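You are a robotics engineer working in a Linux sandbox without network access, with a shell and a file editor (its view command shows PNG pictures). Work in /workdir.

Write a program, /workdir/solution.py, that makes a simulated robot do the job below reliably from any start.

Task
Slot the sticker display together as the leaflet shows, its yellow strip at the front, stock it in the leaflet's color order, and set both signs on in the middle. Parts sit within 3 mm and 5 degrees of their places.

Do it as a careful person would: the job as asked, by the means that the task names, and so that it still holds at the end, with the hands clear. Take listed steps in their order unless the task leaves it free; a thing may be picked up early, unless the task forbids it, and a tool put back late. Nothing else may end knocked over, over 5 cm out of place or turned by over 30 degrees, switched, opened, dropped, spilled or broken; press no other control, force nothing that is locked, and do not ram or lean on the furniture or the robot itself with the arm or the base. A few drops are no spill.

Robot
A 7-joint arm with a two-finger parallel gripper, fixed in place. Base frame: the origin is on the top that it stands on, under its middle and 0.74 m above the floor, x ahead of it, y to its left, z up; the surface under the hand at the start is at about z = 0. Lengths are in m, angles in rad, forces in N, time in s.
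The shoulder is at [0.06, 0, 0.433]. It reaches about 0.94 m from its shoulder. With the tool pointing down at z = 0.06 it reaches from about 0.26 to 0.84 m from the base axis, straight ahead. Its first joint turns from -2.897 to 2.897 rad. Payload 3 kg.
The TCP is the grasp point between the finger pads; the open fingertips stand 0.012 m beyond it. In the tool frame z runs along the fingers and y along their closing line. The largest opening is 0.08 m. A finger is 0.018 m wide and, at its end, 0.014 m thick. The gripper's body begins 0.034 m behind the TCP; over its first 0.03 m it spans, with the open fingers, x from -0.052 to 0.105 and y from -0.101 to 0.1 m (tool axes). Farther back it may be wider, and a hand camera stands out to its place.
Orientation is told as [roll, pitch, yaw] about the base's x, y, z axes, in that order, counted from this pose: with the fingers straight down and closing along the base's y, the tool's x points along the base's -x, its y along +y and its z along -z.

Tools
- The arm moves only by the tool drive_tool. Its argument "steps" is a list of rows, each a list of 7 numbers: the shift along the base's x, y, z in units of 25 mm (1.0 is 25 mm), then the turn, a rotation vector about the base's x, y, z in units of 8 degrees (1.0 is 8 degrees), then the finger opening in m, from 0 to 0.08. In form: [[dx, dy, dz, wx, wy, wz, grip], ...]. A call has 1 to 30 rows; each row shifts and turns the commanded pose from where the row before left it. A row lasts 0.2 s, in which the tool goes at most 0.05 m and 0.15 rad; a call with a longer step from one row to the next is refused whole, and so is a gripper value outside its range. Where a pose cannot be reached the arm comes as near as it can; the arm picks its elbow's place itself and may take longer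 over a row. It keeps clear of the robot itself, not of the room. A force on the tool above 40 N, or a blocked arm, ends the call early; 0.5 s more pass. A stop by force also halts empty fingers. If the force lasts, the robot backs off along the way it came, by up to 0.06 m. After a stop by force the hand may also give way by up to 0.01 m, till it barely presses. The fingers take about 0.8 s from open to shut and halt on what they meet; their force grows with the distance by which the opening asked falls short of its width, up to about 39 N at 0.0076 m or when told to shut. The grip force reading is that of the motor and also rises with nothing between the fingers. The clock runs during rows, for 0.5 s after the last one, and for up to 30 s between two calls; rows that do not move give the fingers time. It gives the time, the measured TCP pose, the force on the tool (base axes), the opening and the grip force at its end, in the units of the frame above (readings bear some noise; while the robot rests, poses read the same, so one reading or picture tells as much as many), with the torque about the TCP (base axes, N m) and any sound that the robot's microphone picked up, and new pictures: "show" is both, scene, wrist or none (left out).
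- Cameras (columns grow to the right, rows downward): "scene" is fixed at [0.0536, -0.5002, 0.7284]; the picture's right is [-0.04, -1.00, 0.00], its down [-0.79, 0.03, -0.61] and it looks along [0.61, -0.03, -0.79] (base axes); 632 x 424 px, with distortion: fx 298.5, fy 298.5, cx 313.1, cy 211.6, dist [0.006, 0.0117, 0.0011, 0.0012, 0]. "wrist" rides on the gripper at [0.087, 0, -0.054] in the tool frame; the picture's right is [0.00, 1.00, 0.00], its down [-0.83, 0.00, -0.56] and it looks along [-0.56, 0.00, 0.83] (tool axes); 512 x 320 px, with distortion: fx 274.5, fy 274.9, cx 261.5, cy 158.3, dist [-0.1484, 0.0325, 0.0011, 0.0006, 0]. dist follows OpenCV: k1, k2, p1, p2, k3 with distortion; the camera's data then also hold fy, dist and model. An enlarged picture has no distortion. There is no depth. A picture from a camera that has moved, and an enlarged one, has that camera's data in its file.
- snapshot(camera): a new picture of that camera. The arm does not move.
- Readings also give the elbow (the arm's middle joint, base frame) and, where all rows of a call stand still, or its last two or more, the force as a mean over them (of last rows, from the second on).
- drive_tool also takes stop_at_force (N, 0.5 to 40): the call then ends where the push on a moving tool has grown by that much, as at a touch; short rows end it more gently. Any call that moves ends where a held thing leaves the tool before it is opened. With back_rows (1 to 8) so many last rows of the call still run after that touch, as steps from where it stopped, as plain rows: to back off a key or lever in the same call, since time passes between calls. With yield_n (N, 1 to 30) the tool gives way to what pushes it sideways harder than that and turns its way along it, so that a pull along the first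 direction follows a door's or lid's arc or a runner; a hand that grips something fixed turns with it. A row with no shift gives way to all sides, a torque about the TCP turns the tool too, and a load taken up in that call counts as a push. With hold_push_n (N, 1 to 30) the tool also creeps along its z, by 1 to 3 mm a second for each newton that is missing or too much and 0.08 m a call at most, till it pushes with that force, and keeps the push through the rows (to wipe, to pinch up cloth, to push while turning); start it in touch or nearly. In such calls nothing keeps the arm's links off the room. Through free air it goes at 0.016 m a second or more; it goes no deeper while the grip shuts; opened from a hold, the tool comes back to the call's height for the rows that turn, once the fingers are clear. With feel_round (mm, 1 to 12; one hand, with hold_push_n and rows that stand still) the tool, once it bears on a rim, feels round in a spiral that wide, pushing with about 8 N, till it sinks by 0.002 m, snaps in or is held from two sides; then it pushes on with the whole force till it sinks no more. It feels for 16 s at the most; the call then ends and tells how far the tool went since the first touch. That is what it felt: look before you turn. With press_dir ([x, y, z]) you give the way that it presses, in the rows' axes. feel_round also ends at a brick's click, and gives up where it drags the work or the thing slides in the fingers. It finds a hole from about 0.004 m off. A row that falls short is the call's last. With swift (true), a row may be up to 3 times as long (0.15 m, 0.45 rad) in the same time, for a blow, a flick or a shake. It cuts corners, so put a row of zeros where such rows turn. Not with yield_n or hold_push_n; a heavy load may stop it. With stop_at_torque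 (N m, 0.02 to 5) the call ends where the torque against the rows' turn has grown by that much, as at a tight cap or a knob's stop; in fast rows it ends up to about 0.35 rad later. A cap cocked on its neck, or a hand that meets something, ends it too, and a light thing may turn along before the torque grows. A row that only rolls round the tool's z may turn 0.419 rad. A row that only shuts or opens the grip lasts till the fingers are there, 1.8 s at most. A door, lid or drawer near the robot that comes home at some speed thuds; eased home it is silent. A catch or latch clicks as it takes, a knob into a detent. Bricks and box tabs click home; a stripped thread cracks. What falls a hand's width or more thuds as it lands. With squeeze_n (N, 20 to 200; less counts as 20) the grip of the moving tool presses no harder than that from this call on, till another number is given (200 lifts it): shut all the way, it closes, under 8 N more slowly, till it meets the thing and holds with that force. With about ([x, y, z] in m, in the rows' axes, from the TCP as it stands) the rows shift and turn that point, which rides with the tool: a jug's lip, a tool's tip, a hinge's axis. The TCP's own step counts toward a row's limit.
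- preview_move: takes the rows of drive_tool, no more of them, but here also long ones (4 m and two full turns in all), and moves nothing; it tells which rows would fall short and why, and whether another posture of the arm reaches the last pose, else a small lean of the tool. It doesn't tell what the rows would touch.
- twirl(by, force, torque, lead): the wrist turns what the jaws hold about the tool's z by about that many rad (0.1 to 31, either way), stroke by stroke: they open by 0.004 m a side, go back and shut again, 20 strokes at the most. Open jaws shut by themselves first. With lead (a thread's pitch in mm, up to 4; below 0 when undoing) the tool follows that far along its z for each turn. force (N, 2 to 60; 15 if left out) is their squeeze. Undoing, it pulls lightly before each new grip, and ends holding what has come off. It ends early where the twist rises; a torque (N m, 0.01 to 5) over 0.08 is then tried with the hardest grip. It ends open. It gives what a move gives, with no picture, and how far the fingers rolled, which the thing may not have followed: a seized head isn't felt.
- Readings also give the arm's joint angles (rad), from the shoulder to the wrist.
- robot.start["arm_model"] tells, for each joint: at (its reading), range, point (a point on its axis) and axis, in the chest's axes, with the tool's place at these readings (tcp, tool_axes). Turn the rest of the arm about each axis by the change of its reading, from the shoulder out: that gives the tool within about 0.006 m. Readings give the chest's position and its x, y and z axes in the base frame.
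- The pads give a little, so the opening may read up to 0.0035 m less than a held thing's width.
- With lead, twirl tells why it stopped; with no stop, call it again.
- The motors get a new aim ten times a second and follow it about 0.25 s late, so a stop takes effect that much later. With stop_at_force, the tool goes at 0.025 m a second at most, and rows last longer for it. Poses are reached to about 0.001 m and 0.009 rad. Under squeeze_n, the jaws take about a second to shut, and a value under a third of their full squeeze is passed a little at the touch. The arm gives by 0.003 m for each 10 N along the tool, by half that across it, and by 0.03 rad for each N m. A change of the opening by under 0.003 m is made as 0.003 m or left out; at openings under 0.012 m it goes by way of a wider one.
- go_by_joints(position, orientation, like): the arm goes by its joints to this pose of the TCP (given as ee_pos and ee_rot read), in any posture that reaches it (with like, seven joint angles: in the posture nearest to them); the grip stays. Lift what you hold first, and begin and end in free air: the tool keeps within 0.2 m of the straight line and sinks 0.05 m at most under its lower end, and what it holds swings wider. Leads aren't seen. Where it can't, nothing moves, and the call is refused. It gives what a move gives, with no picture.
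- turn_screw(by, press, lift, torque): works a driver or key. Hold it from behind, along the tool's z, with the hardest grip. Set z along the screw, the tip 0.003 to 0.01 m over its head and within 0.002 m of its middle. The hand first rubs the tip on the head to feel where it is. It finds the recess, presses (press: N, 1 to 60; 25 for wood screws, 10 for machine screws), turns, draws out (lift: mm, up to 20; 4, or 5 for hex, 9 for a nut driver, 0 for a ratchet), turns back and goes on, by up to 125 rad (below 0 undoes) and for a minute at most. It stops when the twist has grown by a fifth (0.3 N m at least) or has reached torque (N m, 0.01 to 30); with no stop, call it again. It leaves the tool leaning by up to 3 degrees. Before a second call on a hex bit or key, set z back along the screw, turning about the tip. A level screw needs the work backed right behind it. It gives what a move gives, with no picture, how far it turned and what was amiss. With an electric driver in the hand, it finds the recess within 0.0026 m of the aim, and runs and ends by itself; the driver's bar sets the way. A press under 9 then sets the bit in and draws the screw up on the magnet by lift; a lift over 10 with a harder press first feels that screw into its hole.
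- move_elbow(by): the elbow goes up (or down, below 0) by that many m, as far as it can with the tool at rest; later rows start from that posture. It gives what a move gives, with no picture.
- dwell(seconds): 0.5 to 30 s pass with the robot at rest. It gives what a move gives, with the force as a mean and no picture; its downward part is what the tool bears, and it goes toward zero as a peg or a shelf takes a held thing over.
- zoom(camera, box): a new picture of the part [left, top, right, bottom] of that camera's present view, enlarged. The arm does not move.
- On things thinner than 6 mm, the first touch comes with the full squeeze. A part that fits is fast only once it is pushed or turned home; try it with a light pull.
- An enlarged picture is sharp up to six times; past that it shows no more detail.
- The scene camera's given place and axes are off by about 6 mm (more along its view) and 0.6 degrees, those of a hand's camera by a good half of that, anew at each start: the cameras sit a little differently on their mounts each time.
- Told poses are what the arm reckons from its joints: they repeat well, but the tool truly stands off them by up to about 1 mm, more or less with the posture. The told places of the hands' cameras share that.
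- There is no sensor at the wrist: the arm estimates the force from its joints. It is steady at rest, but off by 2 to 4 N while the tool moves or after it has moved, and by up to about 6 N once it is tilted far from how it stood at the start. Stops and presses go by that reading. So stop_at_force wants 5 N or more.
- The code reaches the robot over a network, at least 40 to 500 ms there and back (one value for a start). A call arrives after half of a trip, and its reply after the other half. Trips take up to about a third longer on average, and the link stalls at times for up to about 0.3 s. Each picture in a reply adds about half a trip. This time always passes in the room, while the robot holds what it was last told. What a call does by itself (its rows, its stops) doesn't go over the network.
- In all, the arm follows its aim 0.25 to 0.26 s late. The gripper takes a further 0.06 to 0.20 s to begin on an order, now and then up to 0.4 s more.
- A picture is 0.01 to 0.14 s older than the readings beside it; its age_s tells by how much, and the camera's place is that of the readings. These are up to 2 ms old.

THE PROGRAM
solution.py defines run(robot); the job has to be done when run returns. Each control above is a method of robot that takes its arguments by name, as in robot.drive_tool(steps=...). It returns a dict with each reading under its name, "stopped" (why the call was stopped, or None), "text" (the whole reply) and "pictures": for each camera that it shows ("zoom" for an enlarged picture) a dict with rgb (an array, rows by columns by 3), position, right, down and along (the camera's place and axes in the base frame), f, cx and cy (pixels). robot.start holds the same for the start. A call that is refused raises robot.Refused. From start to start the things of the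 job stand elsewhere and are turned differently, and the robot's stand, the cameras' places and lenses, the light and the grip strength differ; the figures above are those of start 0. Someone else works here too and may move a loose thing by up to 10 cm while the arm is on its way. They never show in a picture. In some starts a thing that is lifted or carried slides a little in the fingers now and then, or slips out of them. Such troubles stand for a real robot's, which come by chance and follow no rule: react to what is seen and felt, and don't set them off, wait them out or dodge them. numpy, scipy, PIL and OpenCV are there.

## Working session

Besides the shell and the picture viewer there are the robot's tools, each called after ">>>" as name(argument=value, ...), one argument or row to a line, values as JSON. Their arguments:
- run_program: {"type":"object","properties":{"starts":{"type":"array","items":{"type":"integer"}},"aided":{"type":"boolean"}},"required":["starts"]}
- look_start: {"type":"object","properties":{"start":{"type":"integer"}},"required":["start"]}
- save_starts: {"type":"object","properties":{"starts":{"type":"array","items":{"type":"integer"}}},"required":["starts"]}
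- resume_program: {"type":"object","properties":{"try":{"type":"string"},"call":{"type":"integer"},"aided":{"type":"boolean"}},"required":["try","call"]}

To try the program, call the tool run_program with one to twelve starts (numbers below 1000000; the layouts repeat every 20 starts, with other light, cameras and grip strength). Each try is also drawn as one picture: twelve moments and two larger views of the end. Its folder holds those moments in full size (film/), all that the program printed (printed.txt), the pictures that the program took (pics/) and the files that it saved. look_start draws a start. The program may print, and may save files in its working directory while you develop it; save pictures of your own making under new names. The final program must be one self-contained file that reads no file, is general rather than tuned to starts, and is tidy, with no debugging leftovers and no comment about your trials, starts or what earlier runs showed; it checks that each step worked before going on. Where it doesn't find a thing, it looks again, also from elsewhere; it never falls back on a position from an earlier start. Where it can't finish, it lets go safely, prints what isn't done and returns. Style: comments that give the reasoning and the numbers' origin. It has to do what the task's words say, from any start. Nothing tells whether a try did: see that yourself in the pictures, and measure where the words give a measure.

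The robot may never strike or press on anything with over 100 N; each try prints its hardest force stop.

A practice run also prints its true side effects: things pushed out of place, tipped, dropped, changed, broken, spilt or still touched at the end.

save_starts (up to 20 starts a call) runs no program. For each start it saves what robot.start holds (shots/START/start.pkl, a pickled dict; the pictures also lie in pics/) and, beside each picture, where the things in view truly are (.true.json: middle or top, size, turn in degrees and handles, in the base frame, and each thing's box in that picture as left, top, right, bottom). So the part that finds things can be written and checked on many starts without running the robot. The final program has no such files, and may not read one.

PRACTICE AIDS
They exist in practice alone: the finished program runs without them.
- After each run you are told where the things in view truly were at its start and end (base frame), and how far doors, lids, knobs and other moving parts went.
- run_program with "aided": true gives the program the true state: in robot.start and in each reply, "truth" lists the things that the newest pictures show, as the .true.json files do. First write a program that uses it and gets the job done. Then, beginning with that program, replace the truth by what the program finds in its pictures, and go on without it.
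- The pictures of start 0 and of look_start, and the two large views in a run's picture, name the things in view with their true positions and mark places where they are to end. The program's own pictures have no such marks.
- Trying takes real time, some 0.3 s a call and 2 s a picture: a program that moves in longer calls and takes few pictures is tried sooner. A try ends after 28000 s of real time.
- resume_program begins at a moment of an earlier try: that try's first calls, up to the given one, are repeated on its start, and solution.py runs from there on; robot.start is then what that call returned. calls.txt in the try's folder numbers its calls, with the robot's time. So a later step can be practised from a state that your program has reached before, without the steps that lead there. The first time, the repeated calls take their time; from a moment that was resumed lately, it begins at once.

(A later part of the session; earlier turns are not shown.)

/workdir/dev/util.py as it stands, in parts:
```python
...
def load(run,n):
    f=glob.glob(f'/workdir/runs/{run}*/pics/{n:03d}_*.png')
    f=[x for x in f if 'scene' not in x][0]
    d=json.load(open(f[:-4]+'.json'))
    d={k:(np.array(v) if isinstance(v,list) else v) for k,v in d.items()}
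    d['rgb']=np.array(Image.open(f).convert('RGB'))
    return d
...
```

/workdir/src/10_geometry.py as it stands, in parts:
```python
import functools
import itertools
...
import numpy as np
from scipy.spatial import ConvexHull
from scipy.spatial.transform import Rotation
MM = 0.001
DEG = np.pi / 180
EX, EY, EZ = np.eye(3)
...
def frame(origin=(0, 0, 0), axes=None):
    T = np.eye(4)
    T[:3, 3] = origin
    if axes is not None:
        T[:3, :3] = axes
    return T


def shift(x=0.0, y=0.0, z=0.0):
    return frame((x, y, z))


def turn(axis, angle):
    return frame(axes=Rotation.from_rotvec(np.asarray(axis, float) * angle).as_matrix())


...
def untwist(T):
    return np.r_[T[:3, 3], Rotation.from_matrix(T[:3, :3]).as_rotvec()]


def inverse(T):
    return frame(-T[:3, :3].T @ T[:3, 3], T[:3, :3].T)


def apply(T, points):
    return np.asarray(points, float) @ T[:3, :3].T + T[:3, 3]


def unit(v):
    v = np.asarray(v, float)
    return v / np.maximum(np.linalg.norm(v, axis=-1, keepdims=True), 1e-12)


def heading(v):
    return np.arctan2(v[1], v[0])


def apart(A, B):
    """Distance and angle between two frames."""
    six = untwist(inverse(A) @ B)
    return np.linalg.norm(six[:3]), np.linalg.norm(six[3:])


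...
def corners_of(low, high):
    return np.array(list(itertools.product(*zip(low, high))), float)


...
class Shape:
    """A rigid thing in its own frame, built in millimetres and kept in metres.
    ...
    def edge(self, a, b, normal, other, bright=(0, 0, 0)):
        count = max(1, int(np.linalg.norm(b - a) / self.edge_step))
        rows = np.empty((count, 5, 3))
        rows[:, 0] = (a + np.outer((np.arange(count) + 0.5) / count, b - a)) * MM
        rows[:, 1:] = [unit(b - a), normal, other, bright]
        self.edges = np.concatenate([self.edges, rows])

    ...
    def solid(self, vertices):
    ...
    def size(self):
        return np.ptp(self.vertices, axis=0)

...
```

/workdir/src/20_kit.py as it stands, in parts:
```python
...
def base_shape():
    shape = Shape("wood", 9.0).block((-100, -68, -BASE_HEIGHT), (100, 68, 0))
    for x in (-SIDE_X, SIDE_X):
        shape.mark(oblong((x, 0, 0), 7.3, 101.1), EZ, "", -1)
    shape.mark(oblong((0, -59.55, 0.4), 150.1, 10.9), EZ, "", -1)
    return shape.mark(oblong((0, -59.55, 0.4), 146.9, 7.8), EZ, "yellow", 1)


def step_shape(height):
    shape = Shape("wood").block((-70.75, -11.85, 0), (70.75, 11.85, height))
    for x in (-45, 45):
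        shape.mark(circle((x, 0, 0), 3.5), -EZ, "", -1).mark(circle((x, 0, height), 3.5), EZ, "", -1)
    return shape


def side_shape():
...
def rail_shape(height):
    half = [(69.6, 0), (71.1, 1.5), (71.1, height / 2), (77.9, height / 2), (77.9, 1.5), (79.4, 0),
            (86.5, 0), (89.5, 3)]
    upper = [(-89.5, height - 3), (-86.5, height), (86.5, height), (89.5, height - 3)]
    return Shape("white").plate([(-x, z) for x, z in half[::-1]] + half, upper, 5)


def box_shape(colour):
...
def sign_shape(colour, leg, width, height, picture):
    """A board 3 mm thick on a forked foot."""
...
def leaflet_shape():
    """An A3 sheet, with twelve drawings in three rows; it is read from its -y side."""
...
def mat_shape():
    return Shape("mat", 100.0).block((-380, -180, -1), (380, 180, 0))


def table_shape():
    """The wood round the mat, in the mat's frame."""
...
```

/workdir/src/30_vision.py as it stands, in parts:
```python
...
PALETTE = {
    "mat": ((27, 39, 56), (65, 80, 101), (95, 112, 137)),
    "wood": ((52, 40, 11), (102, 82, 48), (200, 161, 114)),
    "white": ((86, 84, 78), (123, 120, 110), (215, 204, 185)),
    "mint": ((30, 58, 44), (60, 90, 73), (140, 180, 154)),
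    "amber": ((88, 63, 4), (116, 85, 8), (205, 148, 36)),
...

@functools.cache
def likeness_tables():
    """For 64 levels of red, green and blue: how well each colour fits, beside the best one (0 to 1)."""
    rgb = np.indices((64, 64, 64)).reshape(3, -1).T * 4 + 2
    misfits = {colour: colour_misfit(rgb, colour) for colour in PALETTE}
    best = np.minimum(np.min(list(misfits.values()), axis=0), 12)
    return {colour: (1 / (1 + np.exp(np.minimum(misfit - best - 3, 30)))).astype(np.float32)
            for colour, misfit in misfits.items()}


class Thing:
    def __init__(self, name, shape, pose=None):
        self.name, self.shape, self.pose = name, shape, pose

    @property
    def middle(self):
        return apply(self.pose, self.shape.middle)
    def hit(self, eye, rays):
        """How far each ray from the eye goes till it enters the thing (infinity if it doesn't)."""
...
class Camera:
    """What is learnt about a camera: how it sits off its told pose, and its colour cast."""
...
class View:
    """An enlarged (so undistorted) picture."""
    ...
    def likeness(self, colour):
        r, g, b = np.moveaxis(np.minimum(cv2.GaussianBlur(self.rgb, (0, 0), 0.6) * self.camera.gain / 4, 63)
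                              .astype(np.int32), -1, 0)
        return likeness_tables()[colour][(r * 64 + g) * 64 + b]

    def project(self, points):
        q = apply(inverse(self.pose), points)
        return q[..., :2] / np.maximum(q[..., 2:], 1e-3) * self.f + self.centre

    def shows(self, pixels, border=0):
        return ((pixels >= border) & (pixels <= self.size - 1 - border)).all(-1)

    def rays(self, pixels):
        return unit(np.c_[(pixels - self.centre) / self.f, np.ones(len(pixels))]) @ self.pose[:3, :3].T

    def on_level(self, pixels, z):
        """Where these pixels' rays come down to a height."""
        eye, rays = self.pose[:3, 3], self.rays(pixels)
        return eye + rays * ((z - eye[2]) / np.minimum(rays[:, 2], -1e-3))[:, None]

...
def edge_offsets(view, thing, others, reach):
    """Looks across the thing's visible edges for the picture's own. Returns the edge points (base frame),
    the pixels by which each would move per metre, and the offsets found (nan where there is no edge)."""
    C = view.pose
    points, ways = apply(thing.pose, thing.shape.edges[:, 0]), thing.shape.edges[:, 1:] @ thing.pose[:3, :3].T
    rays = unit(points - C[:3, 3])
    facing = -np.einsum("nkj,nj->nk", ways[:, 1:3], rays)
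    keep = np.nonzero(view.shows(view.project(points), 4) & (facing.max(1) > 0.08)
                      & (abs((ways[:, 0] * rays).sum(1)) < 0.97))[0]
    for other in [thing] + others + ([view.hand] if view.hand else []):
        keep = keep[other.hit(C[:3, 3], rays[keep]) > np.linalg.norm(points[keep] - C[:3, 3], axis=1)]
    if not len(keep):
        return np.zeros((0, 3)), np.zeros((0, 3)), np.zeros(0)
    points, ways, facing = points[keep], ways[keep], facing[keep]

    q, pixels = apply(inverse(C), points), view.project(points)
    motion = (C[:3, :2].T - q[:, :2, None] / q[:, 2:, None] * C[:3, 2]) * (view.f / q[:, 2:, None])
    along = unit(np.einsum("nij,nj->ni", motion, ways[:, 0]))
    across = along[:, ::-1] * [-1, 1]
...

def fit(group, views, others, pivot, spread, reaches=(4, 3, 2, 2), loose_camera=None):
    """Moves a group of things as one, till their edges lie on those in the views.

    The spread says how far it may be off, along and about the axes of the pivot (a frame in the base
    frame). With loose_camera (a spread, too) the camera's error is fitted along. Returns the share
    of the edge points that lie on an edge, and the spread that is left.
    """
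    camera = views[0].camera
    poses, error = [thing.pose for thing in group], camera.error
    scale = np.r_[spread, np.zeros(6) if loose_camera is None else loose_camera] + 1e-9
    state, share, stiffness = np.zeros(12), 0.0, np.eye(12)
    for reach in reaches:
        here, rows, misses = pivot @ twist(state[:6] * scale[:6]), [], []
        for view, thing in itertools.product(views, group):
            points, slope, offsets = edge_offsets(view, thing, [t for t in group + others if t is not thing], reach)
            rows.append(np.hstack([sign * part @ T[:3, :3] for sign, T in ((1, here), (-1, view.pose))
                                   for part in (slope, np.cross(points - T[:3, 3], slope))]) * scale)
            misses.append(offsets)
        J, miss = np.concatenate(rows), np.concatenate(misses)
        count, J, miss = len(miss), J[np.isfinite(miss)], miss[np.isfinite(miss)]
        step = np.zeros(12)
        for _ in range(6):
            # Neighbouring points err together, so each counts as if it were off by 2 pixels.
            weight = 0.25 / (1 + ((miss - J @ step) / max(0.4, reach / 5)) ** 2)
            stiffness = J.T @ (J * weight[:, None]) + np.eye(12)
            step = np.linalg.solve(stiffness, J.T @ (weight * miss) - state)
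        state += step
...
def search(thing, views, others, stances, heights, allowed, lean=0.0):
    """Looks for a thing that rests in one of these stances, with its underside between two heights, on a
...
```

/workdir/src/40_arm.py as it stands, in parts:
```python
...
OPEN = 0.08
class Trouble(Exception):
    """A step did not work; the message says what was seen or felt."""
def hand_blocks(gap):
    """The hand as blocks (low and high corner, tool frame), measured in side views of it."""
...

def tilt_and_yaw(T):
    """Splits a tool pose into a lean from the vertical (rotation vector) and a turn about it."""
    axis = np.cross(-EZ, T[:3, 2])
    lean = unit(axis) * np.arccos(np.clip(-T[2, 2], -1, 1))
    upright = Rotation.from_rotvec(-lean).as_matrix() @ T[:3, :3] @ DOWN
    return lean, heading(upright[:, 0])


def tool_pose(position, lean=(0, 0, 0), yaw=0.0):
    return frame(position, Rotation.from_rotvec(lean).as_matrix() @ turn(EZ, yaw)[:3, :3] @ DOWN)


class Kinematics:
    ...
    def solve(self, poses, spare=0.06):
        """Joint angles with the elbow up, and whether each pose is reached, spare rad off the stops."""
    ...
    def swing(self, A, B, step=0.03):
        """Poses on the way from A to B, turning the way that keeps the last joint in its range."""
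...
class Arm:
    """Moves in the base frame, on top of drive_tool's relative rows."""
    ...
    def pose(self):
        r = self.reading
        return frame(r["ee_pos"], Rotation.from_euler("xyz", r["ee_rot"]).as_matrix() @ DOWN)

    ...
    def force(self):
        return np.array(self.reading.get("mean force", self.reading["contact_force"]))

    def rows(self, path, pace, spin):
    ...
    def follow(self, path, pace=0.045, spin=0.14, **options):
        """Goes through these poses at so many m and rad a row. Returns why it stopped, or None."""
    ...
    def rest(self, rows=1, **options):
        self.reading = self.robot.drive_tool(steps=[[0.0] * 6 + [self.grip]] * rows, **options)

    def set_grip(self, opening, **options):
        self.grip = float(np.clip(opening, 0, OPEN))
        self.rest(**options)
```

View /workdir/v/a.png

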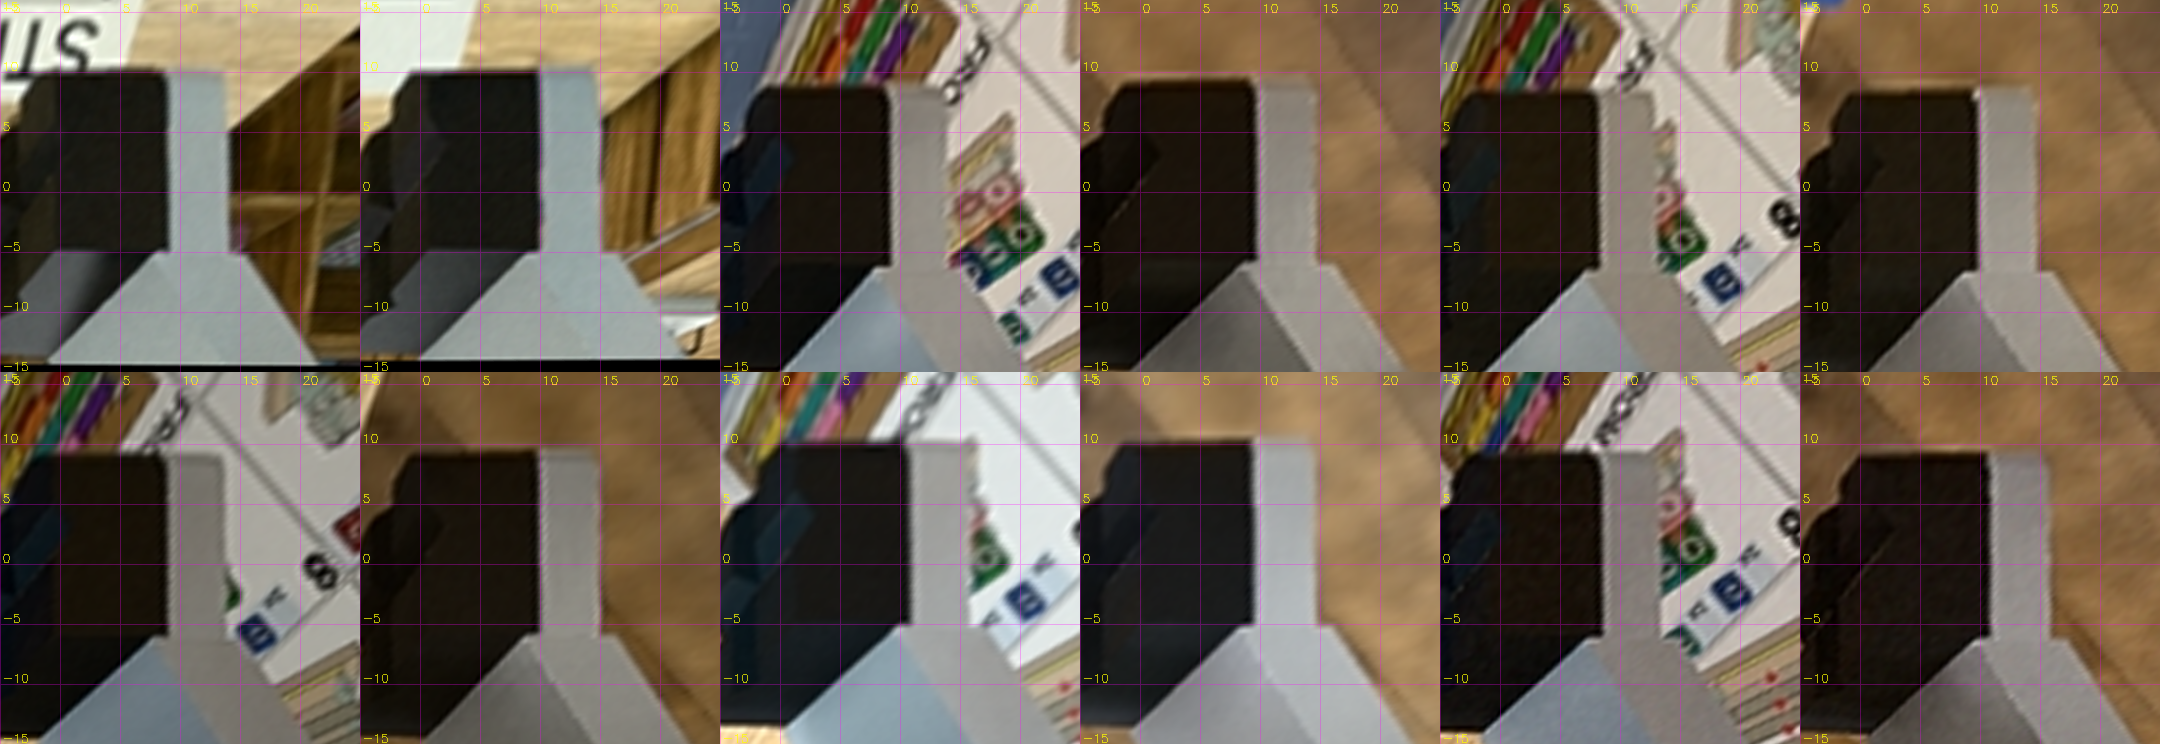

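```bash
cd /workdir && cat > dev/ex3.py <<'EOF'
def run(robot):
    A=Arm(robot)
    th={t['name']:t for t in robot.start['truth']}
    bp=th['back panel']; yaw=np.round(bp['yaw']/45)*45*DEG
    B=frame(bp['centre'])@turn(EZ,yaw)@shift(0.25,-0.045,-0.005)
    A.set_grip(0.0,squeeze_n=20); print('gap',A.gap)
    T=tool_pose(apply(B,(0,0,0.2)),yaw=yaw); A.follow(A.chain.swing(A.pose,T))
    T=tool_pose(apply(B,(0,-0.02,0.03)),yaw=yaw); A.follow([T])
    p0=A.pose
    def go(d,w=(0,0,0),n=1,**o):
        A.reading=robot.drive_tool(steps=[[*(np.array(d)/25/n),*(np.array(w)/8/n),0.0]]*n,**o)
        e=untwist(A.pose@inverse(frame(axes=p0[:3,:3]))); return f"{((e[:3]-p0[:3,3])*1000).round(1)}"+(f"r{(e[3:]/DEG).round(2)}" if abs(e[3:]).max()>.002 else '')
    print('y .25:',*[go((0,.25,0)) for _ in range(9)])
    print('zero:',*[go((0,0,0)) for _ in range(2)])
    print('up/down:',*[go((0,0,s*5.3)) for s in (1,-1,1,-1)])
    print('out/back:',*[go((0,s*3.3,0)) for s in (1,-1,1,-1)])
    print('sf:',*[go((0,.3,0),stop_at_force=8) for s in range(4)])
    print('yield:',*[go((0,.3,0),yield_n=10) for s in range(4)])
    print('rot:',*[go((0,0,0),(.2,0,0)) for s in range(3)],*[go((0,0,0),(-.2,0,0)) for s in range(3)])
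    print('about:',*[go((0,0,0),(s*.5,0,0),about=[0,0,-0.03]) for s in (1,-1)])
    T=tool_pose(apply(B,(0,-0.02,0.016)),yaw=yaw); A.follow([T])
    for k in range(13):
        go((0,0,-1)); A.rest(2); print(round((A.pose[2,3]-B[2,3])*1000,1),A.force.round(1),end=' | ')
    T=tool_pose(apply(B,(0,-0.02,0.022)),yaw=yaw); A.follow([T])
    for pace in (1,2,4):
        go((0,0,-20),n=20//pace,stop_at_force=6); print('\nstop',pace,round((A.pose[2,3]-B[2,3])*1000,1),A.force.round(1),A.reading['stopped'],end=''); A.follow([T])
    A.follow([shift(z=.1)@T])
EOF
cat src/10_geometry.py src/40_arm.py dev/ex3.py > solution.py
```

```text
(no output)
```

>>> run_program(
  starts=[2],
  aided=true,
)

```text
start 2: the program ran to its end; ended at 81 s after 73 calls; force stops 0; side effects: none; picture: runs/012_start2/film.png
truly, at the start (base frame, m): low step middle [0.25, -0.18, 0.021], turned 0.0 degrees; high step middle [0.25, -0.12, 0.033], turned 0.0 degrees; stepped side middle [0.39, -0.148, 0.06], turned 0.0 degrees; stepped side middle [0.455, -0.148, 0.06], turned 0.0 degrees; slotted rail middle [0.25, -0.405, 0.02], turned 0.0 degrees; slotted rail middle [0.25, -0.35, 0.02], turned 0.0 degrees; slotted rail middle [0.25, -0.295, 0.02], turned 0.0 degrees; back panel middle [0.25, -0.24, 0.032], turned 0.0 degrees; red sticker box middle [0.464, -0.398, 0.041], turned 173.0 degrees; orange sticker box middle [0.763, -0.307, 0.041], turned 38.0 degrees; yellow sticker box middle [0.637, -0.438, 0.041], turned 118.0 degrees; green sticker box middle [0.544, -0.411, 0.041], turned 168.0 degrees; teal sticker box middle [0.863, -0.188, 0.041], turned 152.0 degrees; blue sticker box middle [0.674, -0.37, 0.041], turned -143.0 degrees; purple sticker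 box middle [0.495, -0.129, 0.041], turned 161.0 degrees; pink sticker box middle [0.73, -0.183, 0.041], turned -18.0 degrees
truly, at the end (base frame, m): low step middle [0.25, -0.18, 0.021], turned 0.0 degrees; high step middle [0.25, -0.12, 0.033], turned 0.0 degrees; stepped side middle [0.39, -0.148, 0.06], turned 0.0 degrees; stepped side middle [0.455, -0.148, 0.06], turned 0.0 degrees; slotted rail middle [0.25, -0.405, 0.02], turned 0.0 degrees; slotted rail middle [0.25, -0.35, 0.02], turned 0.0 degrees; slotted rail middle [0.25, -0.295, 0.02], turned 0.0 degrees; back panel middle [0.25, -0.24, 0.032], turned 0.0 degrees; red sticker box middle [0.464, -0.398, 0.041], turned 173.0 degrees; orange sticker box middle [0.763, -0.307, 0.041], turned 38.0 degrees; yellow sticker box middle [0.637, -0.438, 0.041], turned 118.0 degrees; green sticker box middle [0.544, -0.411, 0.041], turned 168.0 degrees; teal sticker box middle [0.863, -0.188, 0.041], turned 152.0 degrees; blue sticker box middle [0.674, -0.37, 0.041], turned -143.0 degrees; purple sticker box middle [0.495, -0.129, 0.041], turned 161.0 degrees; pink sticker box middle [0.73, -0.183, 0.041], turned -18.0 degrees
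gap 0.0003
y .25: [-0.2  0.1 -0.2]r[-0.11 -0.06 -0.  ] [-0.2  0.1 -0.2]r[-0.11 -0.06 -0.  ] [-0.2  0.1 -0.2]r[-0.11 -0.06 -0.  ] [ 0.6  0.4 -0.3] [ 0.5  0.4 -0.4] [ 0.1  1.3 -0.4] [ 0.2  1.  -0.4] [ 0.3  0.9 -0.4]r[-0.11 -0.06 -0.  ] [ 0.3  0.9 -0.4]r[-0.11 -0.06 -0.  ]
zero: [ 0.3  0.9 -0.4]r[-0.11 -0.06 -0.  ] [ 0.3  1.  -0.4]r[-0.11 -0.06 -0.  ]
up/down: [0.1 1.2 5.3]r[-0.11 -0.06 -0.  ] [-0.4  1.9 -0.2] [-0.1  1.4  4.9]r[-0.11 -0.06 -0.  ] [ 0.   1.5 -0.1]
out/back: [ 0.4  4.4 -0.2]r[-0.11 -0.06 -0.  ] [ 0.2  1.8 -0.1]r[-0.11 -0.06 -0.  ] [-0.1  4.8 -0.3]r[-0.11 -0.06 -0.  ] [ 0.1  2.3 -0.4]
sf: [ 0.2  2.3 -0.3]r[-0.11 -0.06 -0.  ] [ 0.2  2.3 -0.3]r[-0.11 -0.06 -0.  ] [ 0.2  2.3 -0.3] [ 0.2  2.3 -0.3]
yield: [-0.4  2.9 -0.6]r[-0.11 -0.06 -0.  ] [ 0.7  3.6 -0.6] [ 0.7  3.5 -0.6] [ 0.7  3.5 -0.6]r[-0.11 -0.06 -0.  ]
rot: [ 0.2  4.1 -0.7]r[-0.11 -0.06 -0.  ] [ 0.2  4.  -0.7]r[-0.11 -0.06 -0.  ] [ 0.2  3.9 -0.7]r[ 0.29  0.23 -0.  ] [ 0.2  4.  -0.7]r[ 0.29  0.23 -0.  ] [ 0.1  4.1 -0.7] [ 0.2  4.1 -0.7]
about: [ 0.7  3.5 -0.5]r[ 0.29  0.23 -0.  ] [ 0.5  3.8 -0.6]
15.5 [-1.3  1.5  1.9] | 14.5 [-1.6 -0.8  2.4] | 13.3 [-1.8  0.3  1. ] | 12.3 [-2.2  0.4  2.9] | 12.2 [-1.9  0.4  5.6] | 12.1 [-3.   1.1  8.4] | 12.1 [-4.   1.7 11. ] | 12.1 [-5.   2.4 13.6] | 12.1 [-5.9  3.  16.2] | 12.1 [-6.8  3.6 18.8] | 12.1 [-7.7  4.2 21.3] | 12.1 [-8.6  4.8 23.9] | 12.1 [-9.5  5.4 26.4] | 
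stop 1 12.3 [-1.2 -0.4  0.6] stopped in row 4: the force on the tool changed by as much as was asked; the commanded pose now lies on the row's line, as far along as the tool got
stop 2 12.1 [-0.9  0.3  3.3] stopped in row 7: the force on the tool changed by as much as was asked; the commanded pose now lies on the row's line, as far along as the tool got
stop 4 12.0 [-1.6 -0.5  2.5] stopped in row 4: the force on the tool changed by as much as was asked; the commanded pose now lies on the row's line, as far along as the tool got
```

```bash
cd /workdir
python3 - <<'EOF'
s=open('/workdir/src/40_arm.py').read()
i=s.index('@functools.cache\ndef fingers_shape'); j=s.index('def tilt_and_yaw')
s=s[:i]+'''@functools.cache
def fingers_shape(gap):
    """The fingers (gap in mm) and the body as the hand camera sees them: they hide things, and the
    rim of each black pad is a landmark on the tool."""
    shape = Shape("white", 1000.0)
    for k, (low, high) in enumerate(hand_blocks(gap * MM)[:7] / MM):
        shape.solid(corners_of(low - [1, 0.4, 0], high + [0, 0.4, 0]))
    shape.edge_step = 0.2
    for out in (EY, -EY):
        corner = 9 * EX + (gap / 2 + 9.4) * out + 9.4 * EZ
        shape.edge(corner - EZ, corner - 14 * EZ, EX, EX, bright=out)
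        shape.edge(corner - out, corner - 9 * out, EX, EX, bright=EZ)
    return shape


'''+s[j:]
s=s.replace("    for k, (low, high) in enumerate(hand_blocks(gap * MM)[:7] / MM):","    for low, high in hand_blocks(gap * MM)[:7] / MM:")
open('/workdir/src/40_arm.py','w').write(s)

s=open('/workdir/src/30_vision.py').read()
s=s.replace('''        for view, thing in itertools.product(views, group):
            points, slope, offsets = edge_offsets(view, thing, [t for t in group + others if t is not thing], reach)
            rows.append(np.hstack([sign * part @ T[:3, :3] for sign, T in ((1, here), (-1, view.pose))
                                   for part in (slope, np.cross(points - T[:3, 3], slope))]) * scale)
            misses.append(offsets)
''','''        for view in views:
            for thing in group + ([view.hand] if fingers else []):
                points, slope, offsets = edge_offsets(view, thing, [t for t in group + others if t is not thing], reach)
                rows.append(np.hstack([sign * part @ T[:3, :3] for sign, T in ((thing in group, here), (-1, view.pose))
                                       for part in (slope, np.cross(points - T[:3, 3], slope))]) * scale)
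                misses.append(offsets)
''').replace("reaches=(4, 3, 2, 2), loose_camera=None):","reaches=(4, 3, 2, 2), loose_camera=None, fingers=False):")
s=s.replace('''    for other in [thing] + others + ([view.hand] if view.hand else []):
        keep''','''    for other in {thing, view.hand, *others} - {None}:
        keep''')
open('/workdir/src/30_vision.py','w').write(s)
EOF
cat > src/45_parts.py <<'EOF'
# ----------------------------------------------------------------------------
# The parts: where each goes, how it may be gripped, and the way in
# ----------------------------------------------------------------------------

Grasp = collections.namedtuple("Grasp", "tool width cost")    # the tool's pose in the part's frame


def grasps_at(spot, closing, width, angles=(0,), ahead=0, cost=0.0):
    """Grasps from above, swung by these angles (degrees) about the closing line, with the camera on
    either side. The TCP lies at the spot (mm), or so far from it toward the camera."""
    grasps = []
    for angle, y in itertools.product(angles, (closing, -closing)):
        z = apply(turn(closing, angle * DEG), -EZ)
        x = np.cross(y, z)
        grasps.append(Grasp(frame((spot + ahead * x) * MM, np.transpose([x, y, z])), width * MM, cost))
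    return grasps


def box_grasps():
    """By the faces or by the narrow sides, from all round, so that a box that lies can be stood up."""
    grasps = []
    for closing, across, width, half in ((EY, EX, 17, 23), (EX, EY, 46, 8.5)):
        for inset, side, end in itertools.product((6, 1), (-1, 0, 1), (-1, 0, 1)):
            outward = side * across + end * EZ
            angles = [a for a in range(0, 360, 15) if apply(turn(closing, a * DEG), EZ) @ unit(outward) > 0.6]
            spot = 32 * EZ + side * (half - inset) * across + end * (32 - inset) * EZ
            grasps += grasps_at(spot, closing, width, angles, cost=0.2 * (inset < 6) + 0.1 * abs(side * end))
    return grasps


def stance(shape, turned):
    """The shape so turned, with its middle above the origin and its underside at zero."""
    corners = apply(turned, shape.corners)
    return shift(*-corners.mean(0)[:2], -corners[:, 2].min()) @ turned


class Part(Thing):
    """A piece of the kit.

    place: where it ends, in the display's frame (mm). entry: the height above that place at which it
    begins to mesh with what is there. Above that it comes down aside by (x, y), to pass what is
    beside its place; tall: the height from which it must. across: its tight direction.
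    """

    def __init__(self, name, shape, place, grasps, entry, aside=(0, 0), tall=0, across=EY, reversible=True):
        super().__init__(name, shape)
        self.grasps, self.across = grasps, across
        self.entry, self.tall, self.aside = entry * MM, max(entry, tall) * MM, np.r_[aside, 0] * MM
        place = shift(*np.array(place) * MM)
        self.places = [place, place @ turn(EZ, np.pi)] if reversible else [place @ turn(EZ, np.pi / 2)]
        self.stances = [stance(shape, turned) for turned in
                        (np.eye(4), turn(EX, np.pi / 2), turn(EY, np.pi / 2), turn(EX, np.pi))]
        self.carrier = None     # the rail that a sign sits on
        self.placed = False


def frame_parts():
    """The steps, sides, rails and back panel, in the leaflet's order."""
    parts = []
    for name, height, y, aside in (("low step", RISE, PEG_Y[0], 0), ("high step", 2 * RISE, PEG_Y[1], 3)):
        grasps = grasps_at((height - 2) * EZ, EY, 23.7, (0, -15, 15))
        parts.append(Part(name, step_shape(height), (0, y, 0), grasps, PEG_HEIGHT, (0, aside), RISE * (aside > 0)))
    # Gripped in the tall half, as low as the hand's body allows over the top.
    shape, grasps = side_shape(), grasps_at(22 * EX + 76 * EZ, EY, 6)
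    for name, side in (("left side", -1), ("right side", 1)):
        parts.append(Part(name, shape, (side * SIDE_X, 0, -SLOT_DEPTH), grasps, SLOT_DEPTH, (3 * side, 0),
                          SLOT_DEPTH + 2 * RISE, EX, reversible=False))
    # The fingertips stay over a rail's holder (10 mm high). Off the middle, the camera sees its near end.
    shape, grasps = rail_shape(22), grasps_at(24 * EZ, EY, 5, ahead=12)
    for tier, name in enumerate(("front rail", "middle rail", "rear rail")):
        parts.append(Part(name, shape, (0, RAIL_Y[tier], tier * RISE), grasps, 22))
    parts.append(Part("back panel", rail_shape(46), (0, RAIL_Y[3], 2 * RISE), grasps_at(42 * EZ, EY, 5, ahead=12), 46))
    return parts


def signs():
    # The small sign is gripped by its ends: across it, the hand's body would meet the back panel.
    grasps = grasps_at(31 * EZ, EX, 36) + grasps_at(35 * EZ, EX, 36, cost=0.3) + grasps_at(35 * EZ, EY, 3, cost=0.3)
    small = Part("small sign", sign_shape("red", 10, 36, 31, (22.5, 10, 10)), (0, RAIL_Y[0], 22 - 10), grasps, 10)
    header = Part("header sign", sign_shape("amber", 16, 130, 81, (53, 94, 30)), (0, RAIL_Y[3], 94 - 16),
                  grasps_at(76 * EZ, EY, 3, (0, -15, 15)), 16, tall=34, aside=(0, 2))
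    return small, header


def box(colour, row, column, grasps):
    """Rows count from the front and columns from the left. Each row is stocked from the right."""
    # A sign's foot reaches 1.6 mm into the middle of the front pocket and of the back one, so those rows
    # stand off it. The outer boxes leave the middle one a little more room.
    place = ((column - 1) * (BOX_PITCH + 0.6), (RAIL_Y[row] + RAIL_Y[row + 1]) / 2 + 0.7 * (1 - row), row * RISE)
    part = Part(colour + " box", box_shape(colour), place, grasps, 22, (-2, -1.5), 64)
    part.entry += 4 * MM * (row == 0 and column == 1)
    return part


EOF
cat > src/50_bench.py <<'EOF'
# ----------------------------------------------------------------------------
# The bench: what is known to be where, and moving and looking without touching it
# ----------------------------------------------------------------------------

WHOLE = (0, 0, 512, 320)          # the hand camera's whole picture,
PAST_FINGERS = (64, 0, 448, 240)  # and the part that the fingers leave free
PLINTH = np.array([[(-0.4, -0.25, -0.1), (0.17, 0.25, 0.11)]])    # the robot's own stand, generously
GOOD = 1.15                       # colours' agreement plus share of edges found: true finds give 1.2 to 1.9


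def distance_to_blocks(points, blocks):
    """From the nearest point to the nearest block; zero if one lies inside."""
    if not len(points):
        return 1.0
    outside = np.maximum(0, np.maximum(blocks[:, None, 0] - points, points - blocks[:, None, 1]))
    return np.sqrt((outside ** 2).sum(2).min())


class Bench:
    def __init__(self, robot):
        self.robot, self.arm = robot, Arm(robot)
        self.camera = Camera()
        self.mount = inverse(self.arm.pose) @ View(robot.start["pictures"]["wrist"], self.camera).told
        self.base, self.leaflet = Thing("base", base_shape()), Thing("leaflet", leaflet_shape())
        self.mat, self.table = Thing("mat", mat_shape()), Thing("table", table_shape())
        self.parts = []
        self.held, self.grasp = None, None
        self.ceiling = 0.29       # nothing that is still unknown reaches above this (a leaning A3 sheet)

    def things(self, *but):
        return [t for t in [self.base, self.leaflet] + self.parts if t.pose is not None and t not in but]

    def backdrop(self, *but):
        return self.things(*but) + [self.table] * (self.table.pose is not None)

    @property
    def level(self):
        """The mat's top."""
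        return self.base.pose[2, 3] - BASE_HEIGHT * MM

    def on_mat(self, points, margin=0.0):
        return (abs(apply(inverse(self.mat.pose), points)[..., :2]) < self.mat.shape.size[:2] / 2 + margin).all(-1)

    # ---- clearances

    def underside(self, tool, gap):
        """The lowest points of the hand's blocks."""
        corners = apply(tool, [corners_of(*block) for block in hand_blocks(gap)])
        return corners[np.arange(len(corners)), corners[..., 2].argmin(1)]

    def clearance(self, tool, gap, things, load=None):
        """How far the hand is from these things, from the table and from the robot's stand.
        A load is a shape and its pose; it is checked, too."""
        lowest = self.underside(tool, gap)
        floor = self.ceiling or np.where(self.on_mat(lowest, 0.01), self.level, 0.0)
        room = min((lowest[:, 2] - floor).min(), distance_to_blocks(lowest, PLINTH))
        bodies = [(tool, hand_blocks(gap))] + ([(load[1], load[0].corners[None, [0, -1]])] if load else [])
        for thing, (pose, blocks) in itertools.product(things, bodies):
            relative = inverse(pose) @ thing.pose
            near = distance_to_blocks(apply(relative, [thing.shape.middle]), blocks)
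            if near - np.linalg.norm(thing.shape.size) / 2 < min(room, 0.03):
                room = min(room, distance_to_blocks(apply(relative, thing.shape.skin), blocks))
        return room

    def load_at(self, tool):
        return self.held and (self.held.shape, tool @ inverse(self.grasp))

    # ---- moving

    def route(self, goal):
        """A path through free air: straight if there is room, or else up, across and down. None if there is none."""
        arm, things, start = self.arm, self.things(self.held), self.arm.pose
        gap = max(arm.gap, arm.grip)

        def hang(tool):
            points = [self.underside(tool, gap)] + ([apply(self.load_at(tool)[1], self.held.shape.corners)] if self.held else [])
            return tool[2, 3] - np.concatenate(points)[:, 2].min()

        def lifted(tool, z):
            return shift(z=max(0, z - tool[2, 3])) @ tool

        def paths():
            yield [], arm.chain.swing(start, goal, 0.02), []
            top = max([self.ceiling] + [apply(t.pose, t.shape.corners)[:, 2].max() for t in things if t is not self.leaflet])
            for extra in (0.03, 0.09, 0.2):
                z = top + extra + max(hang(start), hang(goal))
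                up, over = lifted(start, z), lifted(goal, z)
                yield [up], arm.chain.swing(up, over), [goal]
                # By way of an easy pose: upright, at middle reach.
                between_ends = unit((up + over)[:3, 3] * [1, 1, 0])
                via = tool_pose(0.55 * between_ends + z * EZ, yaw=tilt_and_yaw(arm.chain.swing(up, over, 9)[-1])[1])
                yield [up], arm.chain.swing(up, via) + arm.chain.swing(via, over), [goal]

        for rise, across, fall in paths():
            if (all(self.clearance(T, gap, things, self.load_at(T)) > 0.015 for T in across)
                    and arm.chain.solve(rise + across + fall)[1].all()):
                return rise + across + fall
        return None

    def move(self, path, **options):
        """Follows a path that should be free."""
        stopped = self.arm.follow(path, **options)
        self.check_hold()
        if stopped:
            raise Trouble(f"the arm was stopped on its way ({stopped})")
        distance, angle = apart(self.arm.pose, path[-1])
        if distance > 0.004 or angle > 0.04:
            raise Trouble(f"the arm fell {distance / MM:.0f} mm and {angle / DEG:.0f} degrees short")

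    def travel(self, goal):
        path = self.route(goal)
        if path is None:
            raise Trouble("there is no free way to where the hand should go")
        self.move(path)

    def check_hold(self):
        if self.held:
            self.held.pose = self.arm.pose @ inverse(self.grasp)

    # ---- looking

    def snap(self, box=WHOLE):
        picture = self.robot.zoom(camera="wrist", box=list(box))["pictures"]["zoom"]
        hand = Thing("hand", fingers_shape(round(self.arm.gap / MM * 2) / 2), self.arm.pose)
        return View(picture, self.camera, hand)

    def look_at(self, point, azimuth, elevation, distance, box=PAST_FINGERS):
        """A view of a point, from as near the given direction (degrees) as the arm can manage; or None."""
        # The box's middle lies this far off the optical axis (row 158, 275 px a radian).
        dip = ((box[1] + box[3]) / 2 - 158) / 275
        options = sorted(itertools.product(range(-150, 181, 30), (elevation, 56, 75, 88), (0, 0.08)),
                         key=lambda o: abs(o[0]) + 2 * abs(o[1] - elevation) + 300 * o[2])
        tools = []
        for swerve, steep, farther in options:
            eye = frame(point) @ turn(EZ, (azimuth + swerve + 90) * DEG) @ turn(EX, (90 + steep) * DEG)
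            tools.append(eye @ shift(z=-distance - farther) @ turn(EX, dip) @ inverse(self.mount))
        for tool, reached in zip(tools, self.arm.chain.solve(tools, 0.15)[1]):
            path = reached and self.clearance(tool, OPEN, self.things(self.held)) > 0.02 and self.route(tool)
            if path:
                self.arm.follow(path)
                return self.snap(box)
        return None

    def find_base(self):
        """Looks where the scene camera sees most of the mat's blue, then all over the arm's reach."""
        scene = View(self.robot.zoom(camera="scene", box=[0, 0, 632, 424])["pictures"]["zoom"], Camera())
        blue = scene.on_level(np.argwhere(cv2.blur(scene.likeness("mat"), (5, 5)) > 0.9)[:, ::-1], 0.0)
        blue = blue[(abs(np.linalg.norm(blue, axis=1) - 0.6) < 0.35) & (blue[:, 0] > 0.15)]
        spots = [np.median(blue, axis=0)] if len(blue) > 200 else []
        spots += [apply(turn(EZ, angle * DEG), 0.55 * EX) for angle in (0, -30, 30, -60, 60)]
        for spot in spots:
            view = self.look_at(spot, heading(spot) / DEG, 75, 0.5, WHOLE)
            mat = view and view.likeness("mat") > 0.5
            if view and mat.mean() > 0.05:
                # The mat's colour tells the camera's cast.
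                gain = PALETTE["mat"][1] / np.median(view.rgb[mat], axis=0)
                self.camera.gain = gain / gain.mean()
                found = search(self.base, [view], [], [stance(self.base.shape, np.eye(4))], (0.0, 0.015),
                               lambda points: np.linalg.norm(points, axis=-1) < 0.95)
                if found and found[0] > 1.4:
                    self.base.pose = frame(found[1][:3, 3]) @ turn(EZ, heading(found[1][:3, 0]))
                    return view
        raise Trouble("the base was not found")

    def calibrate(self, views):
        """The base stands still, so views of it from several sides tell how the camera sits on the hand."""
        loose = [0.004] * 3 + [0.007] * 3       # twice what the robot's maker gives
        spread = [0.01, 0.01, 0.01, 0, 0, 0.03]
        fit([self.base], views, self.things(self.base), self.base.pose, spread, (12, 9, 6, 4, 3), loose)
        share, _ = fit([self.base], views, self.things(self.base), self.base.pose, spread, (14, 9, 5, 3, 2, 2), loose, True)
        if share < 0.6:
            raise Trouble("the views of the base do not agree")

    def around(self, x, y, z=0.0):
        return apply(self.base.pose, (x, y, z))

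    def sweep(self, turned=0):
        """Views that take in the mat and a margin round it: from the front, and toward both ends."""
        yaw, views = heading(self.base.pose[:3, 0]) / DEG, []
        for x, azimuth, elevation in ((-0.2, 60, 78), (-0.12, 90, 65), (0.16, 90, 72), (0.27, 0, 62), (0.3, 130, 80)):
            views.append(self.look_at(self.around(x, 0.03), yaw + azimuth + turned, elevation, 0.44))
        return [view for view in views if view]

    def survey(self):
        views = [self.find_base()] + self.sweep()
        self.calibrate(views)
        yaw = heading(self.base.pose[:3, 0]) / DEG

        def nearby(points):
            return np.linalg.norm(points - self.base.middle, axis=-1) < 0.6

        for azimuth in (90, 0, 180, 270):
            views += filter(None, [self.look_at(self.around(0, 0.1), yaw + azimuth, 56, 0.5, WHOLE)])
            for thing, leaning, lean in ((self.mat, 0, 0), (self.leaflet, -30, 0.05)):
                found = thing.pose is None and search(thing, views, self.things(), [stance(thing.shape, turn(EX, leaning * DEG))],
                                                      (0.0 if lean else self.level - 0.002, self.level), nearby, lean)
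                if found and found[0] > 0.9:
                    thing.pose = found[1]
            if self.mat.pose is not None and self.leaflet.pose is not None:
                break
        else:
            raise Trouble("the mat or the leaflet was not found")
        self.table.pose = self.mat.pose
        self.ceiling = 0.125      # the tallest part stands 0.111 m high
        close = [self.look_at(self.base.middle, yaw + azimuth, elevation, 0.28, WHOLE)
                 for azimuth, elevation in ((90, 50), (0, 80), (-90, 70))]
        views += filter(None, close)
        self.calibrate(views)
        return views

    def read_leaflet(self):
        """The colours in the leaflet's view from above: rows from the front, columns from the left."""
        cells = np.array([[PLAN_MIDDLE + PLAN_SCALE * np.array([(column - 1) * BOX_PITCH + dx, 0, (row - 1) * 24.5 + dz])
                           for dx in (-12, -4, 4, 12) for dz in (-2, 2)] for row in range(3) for column in range(3)]) * MM
        azimuth = heading(self.leaflet.pose[:3, 1]) / DEG
        votes = np.zeros((9, 9))
        for swerve, elevation in ((0, 65), (-40, 75), (40, 56), (0, 85)):
            view = self.look_at(apply(self.leaflet.pose, PLAN_MIDDLE * MM), azimuth + swerve, elevation, 0.33, (160, 60, 352, 180))
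            if view:
                sheet = Thing("leaflet", self.leaflet.shape, self.leaflet.pose)
                fit([sheet], [view], self.things(self.leaflet), sheet.pose, [0.003] * 3 + [0.005] * 3, (8, 5, 3, 2))
                points = apply(sheet.pose, cells.reshape(-1, 3))
                pixels = view.project(points)
                seen = view.shows(pixels, 1)
                for thing in self.things(self.leaflet):
                    seen &= np.isinf(thing.hit(view.pose[:3, 3], view.rays(pixels)))
                x, y = np.round(pixels * seen[:, None]).astype(int).T
                votes += np.transpose([(view.likeness(c)[y, x] * seen).reshape(9, -1).mean(1) for c in BOX_COLOURS])
                cell, colour = linear_sum_assignment(-votes)
                # One cell may be hidden: it takes the colour that is left.
                if (votes[cell, colour] > 0.4).sum() >= 8:
                    return np.array(BOX_COLOURS)[colour].reshape(3, 3)
        raise Trouble("the leaflet's colour order could not be read")

    def seek(self, part, views, allowed=None):
        """Searches these views for a loose part, and keeps its pose if the find is good."""
        def within_reach(points):
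            return self.on_mat(points, 0.15)

        found = search(part, views, self.backdrop(part), part.stances, (0.0, self.level + 0.005), allowed or within_reach)
        if found and found[0] > GOOD:
            part.pose = found[1]
            return True
        return False

    def find_parts(self, views):
        """The larger of two look-alikes is sought first, so that the smaller can't settle on it."""
        for turned in (0, 60, -60):
            views = views if not turned else self.sweep(turned)
            for part in sorted(self.parts, key=lambda part: -len(part.shape.specks) * part.shape.speck_area):
                if part.pose is None:
                    self.seek(part, views)
            if all(part.pose is not None for part in self.parts):
                break
        self.ceiling = 0.0


EOF
cat > src/60_job.py <<'EOF'
# ----------------------------------------------------------------------------
# The job
# ----------------------------------------------------------------------------

def run(robot):
    b = Bench(robot)
    views = b.survey()
    grasps = box_grasps()
    b.parts = frame_parts() + list(signs()) + [box(c, 0, 0, grasps) for c in BOX_COLOURS]
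    b.find_parts(views)
    print(b.read_leaflet())
    print([p.name for p in b.parts if p.pose is None], len(grasps))
    import pickle
    pickle.dump(dict(views=[(v.rgb.astype(np.uint8), v.told, v.f, v.centre, v.hand.pose) for v in views], err=b.camera.error, base=b.base.pose,
                     things=[(t.name, t.pose) for t in b.things()]), open("cal.pkl", "wb"))
    print((b.camera.error * 1000).round(1), b.base.pose[:3, 3].round(4))
EOF
sed -i 's/^import functools/import collections\nimport functools/; s/^from scipy.spatial import ConvexHull/from scipy.optimize import linear_sum_assignment\nfrom scipy.spatial import ConvexHull/' src/10_geometry.py
cat src/*.py > solution.py; python3 -c "import solution"
```

```text
(no output)
```

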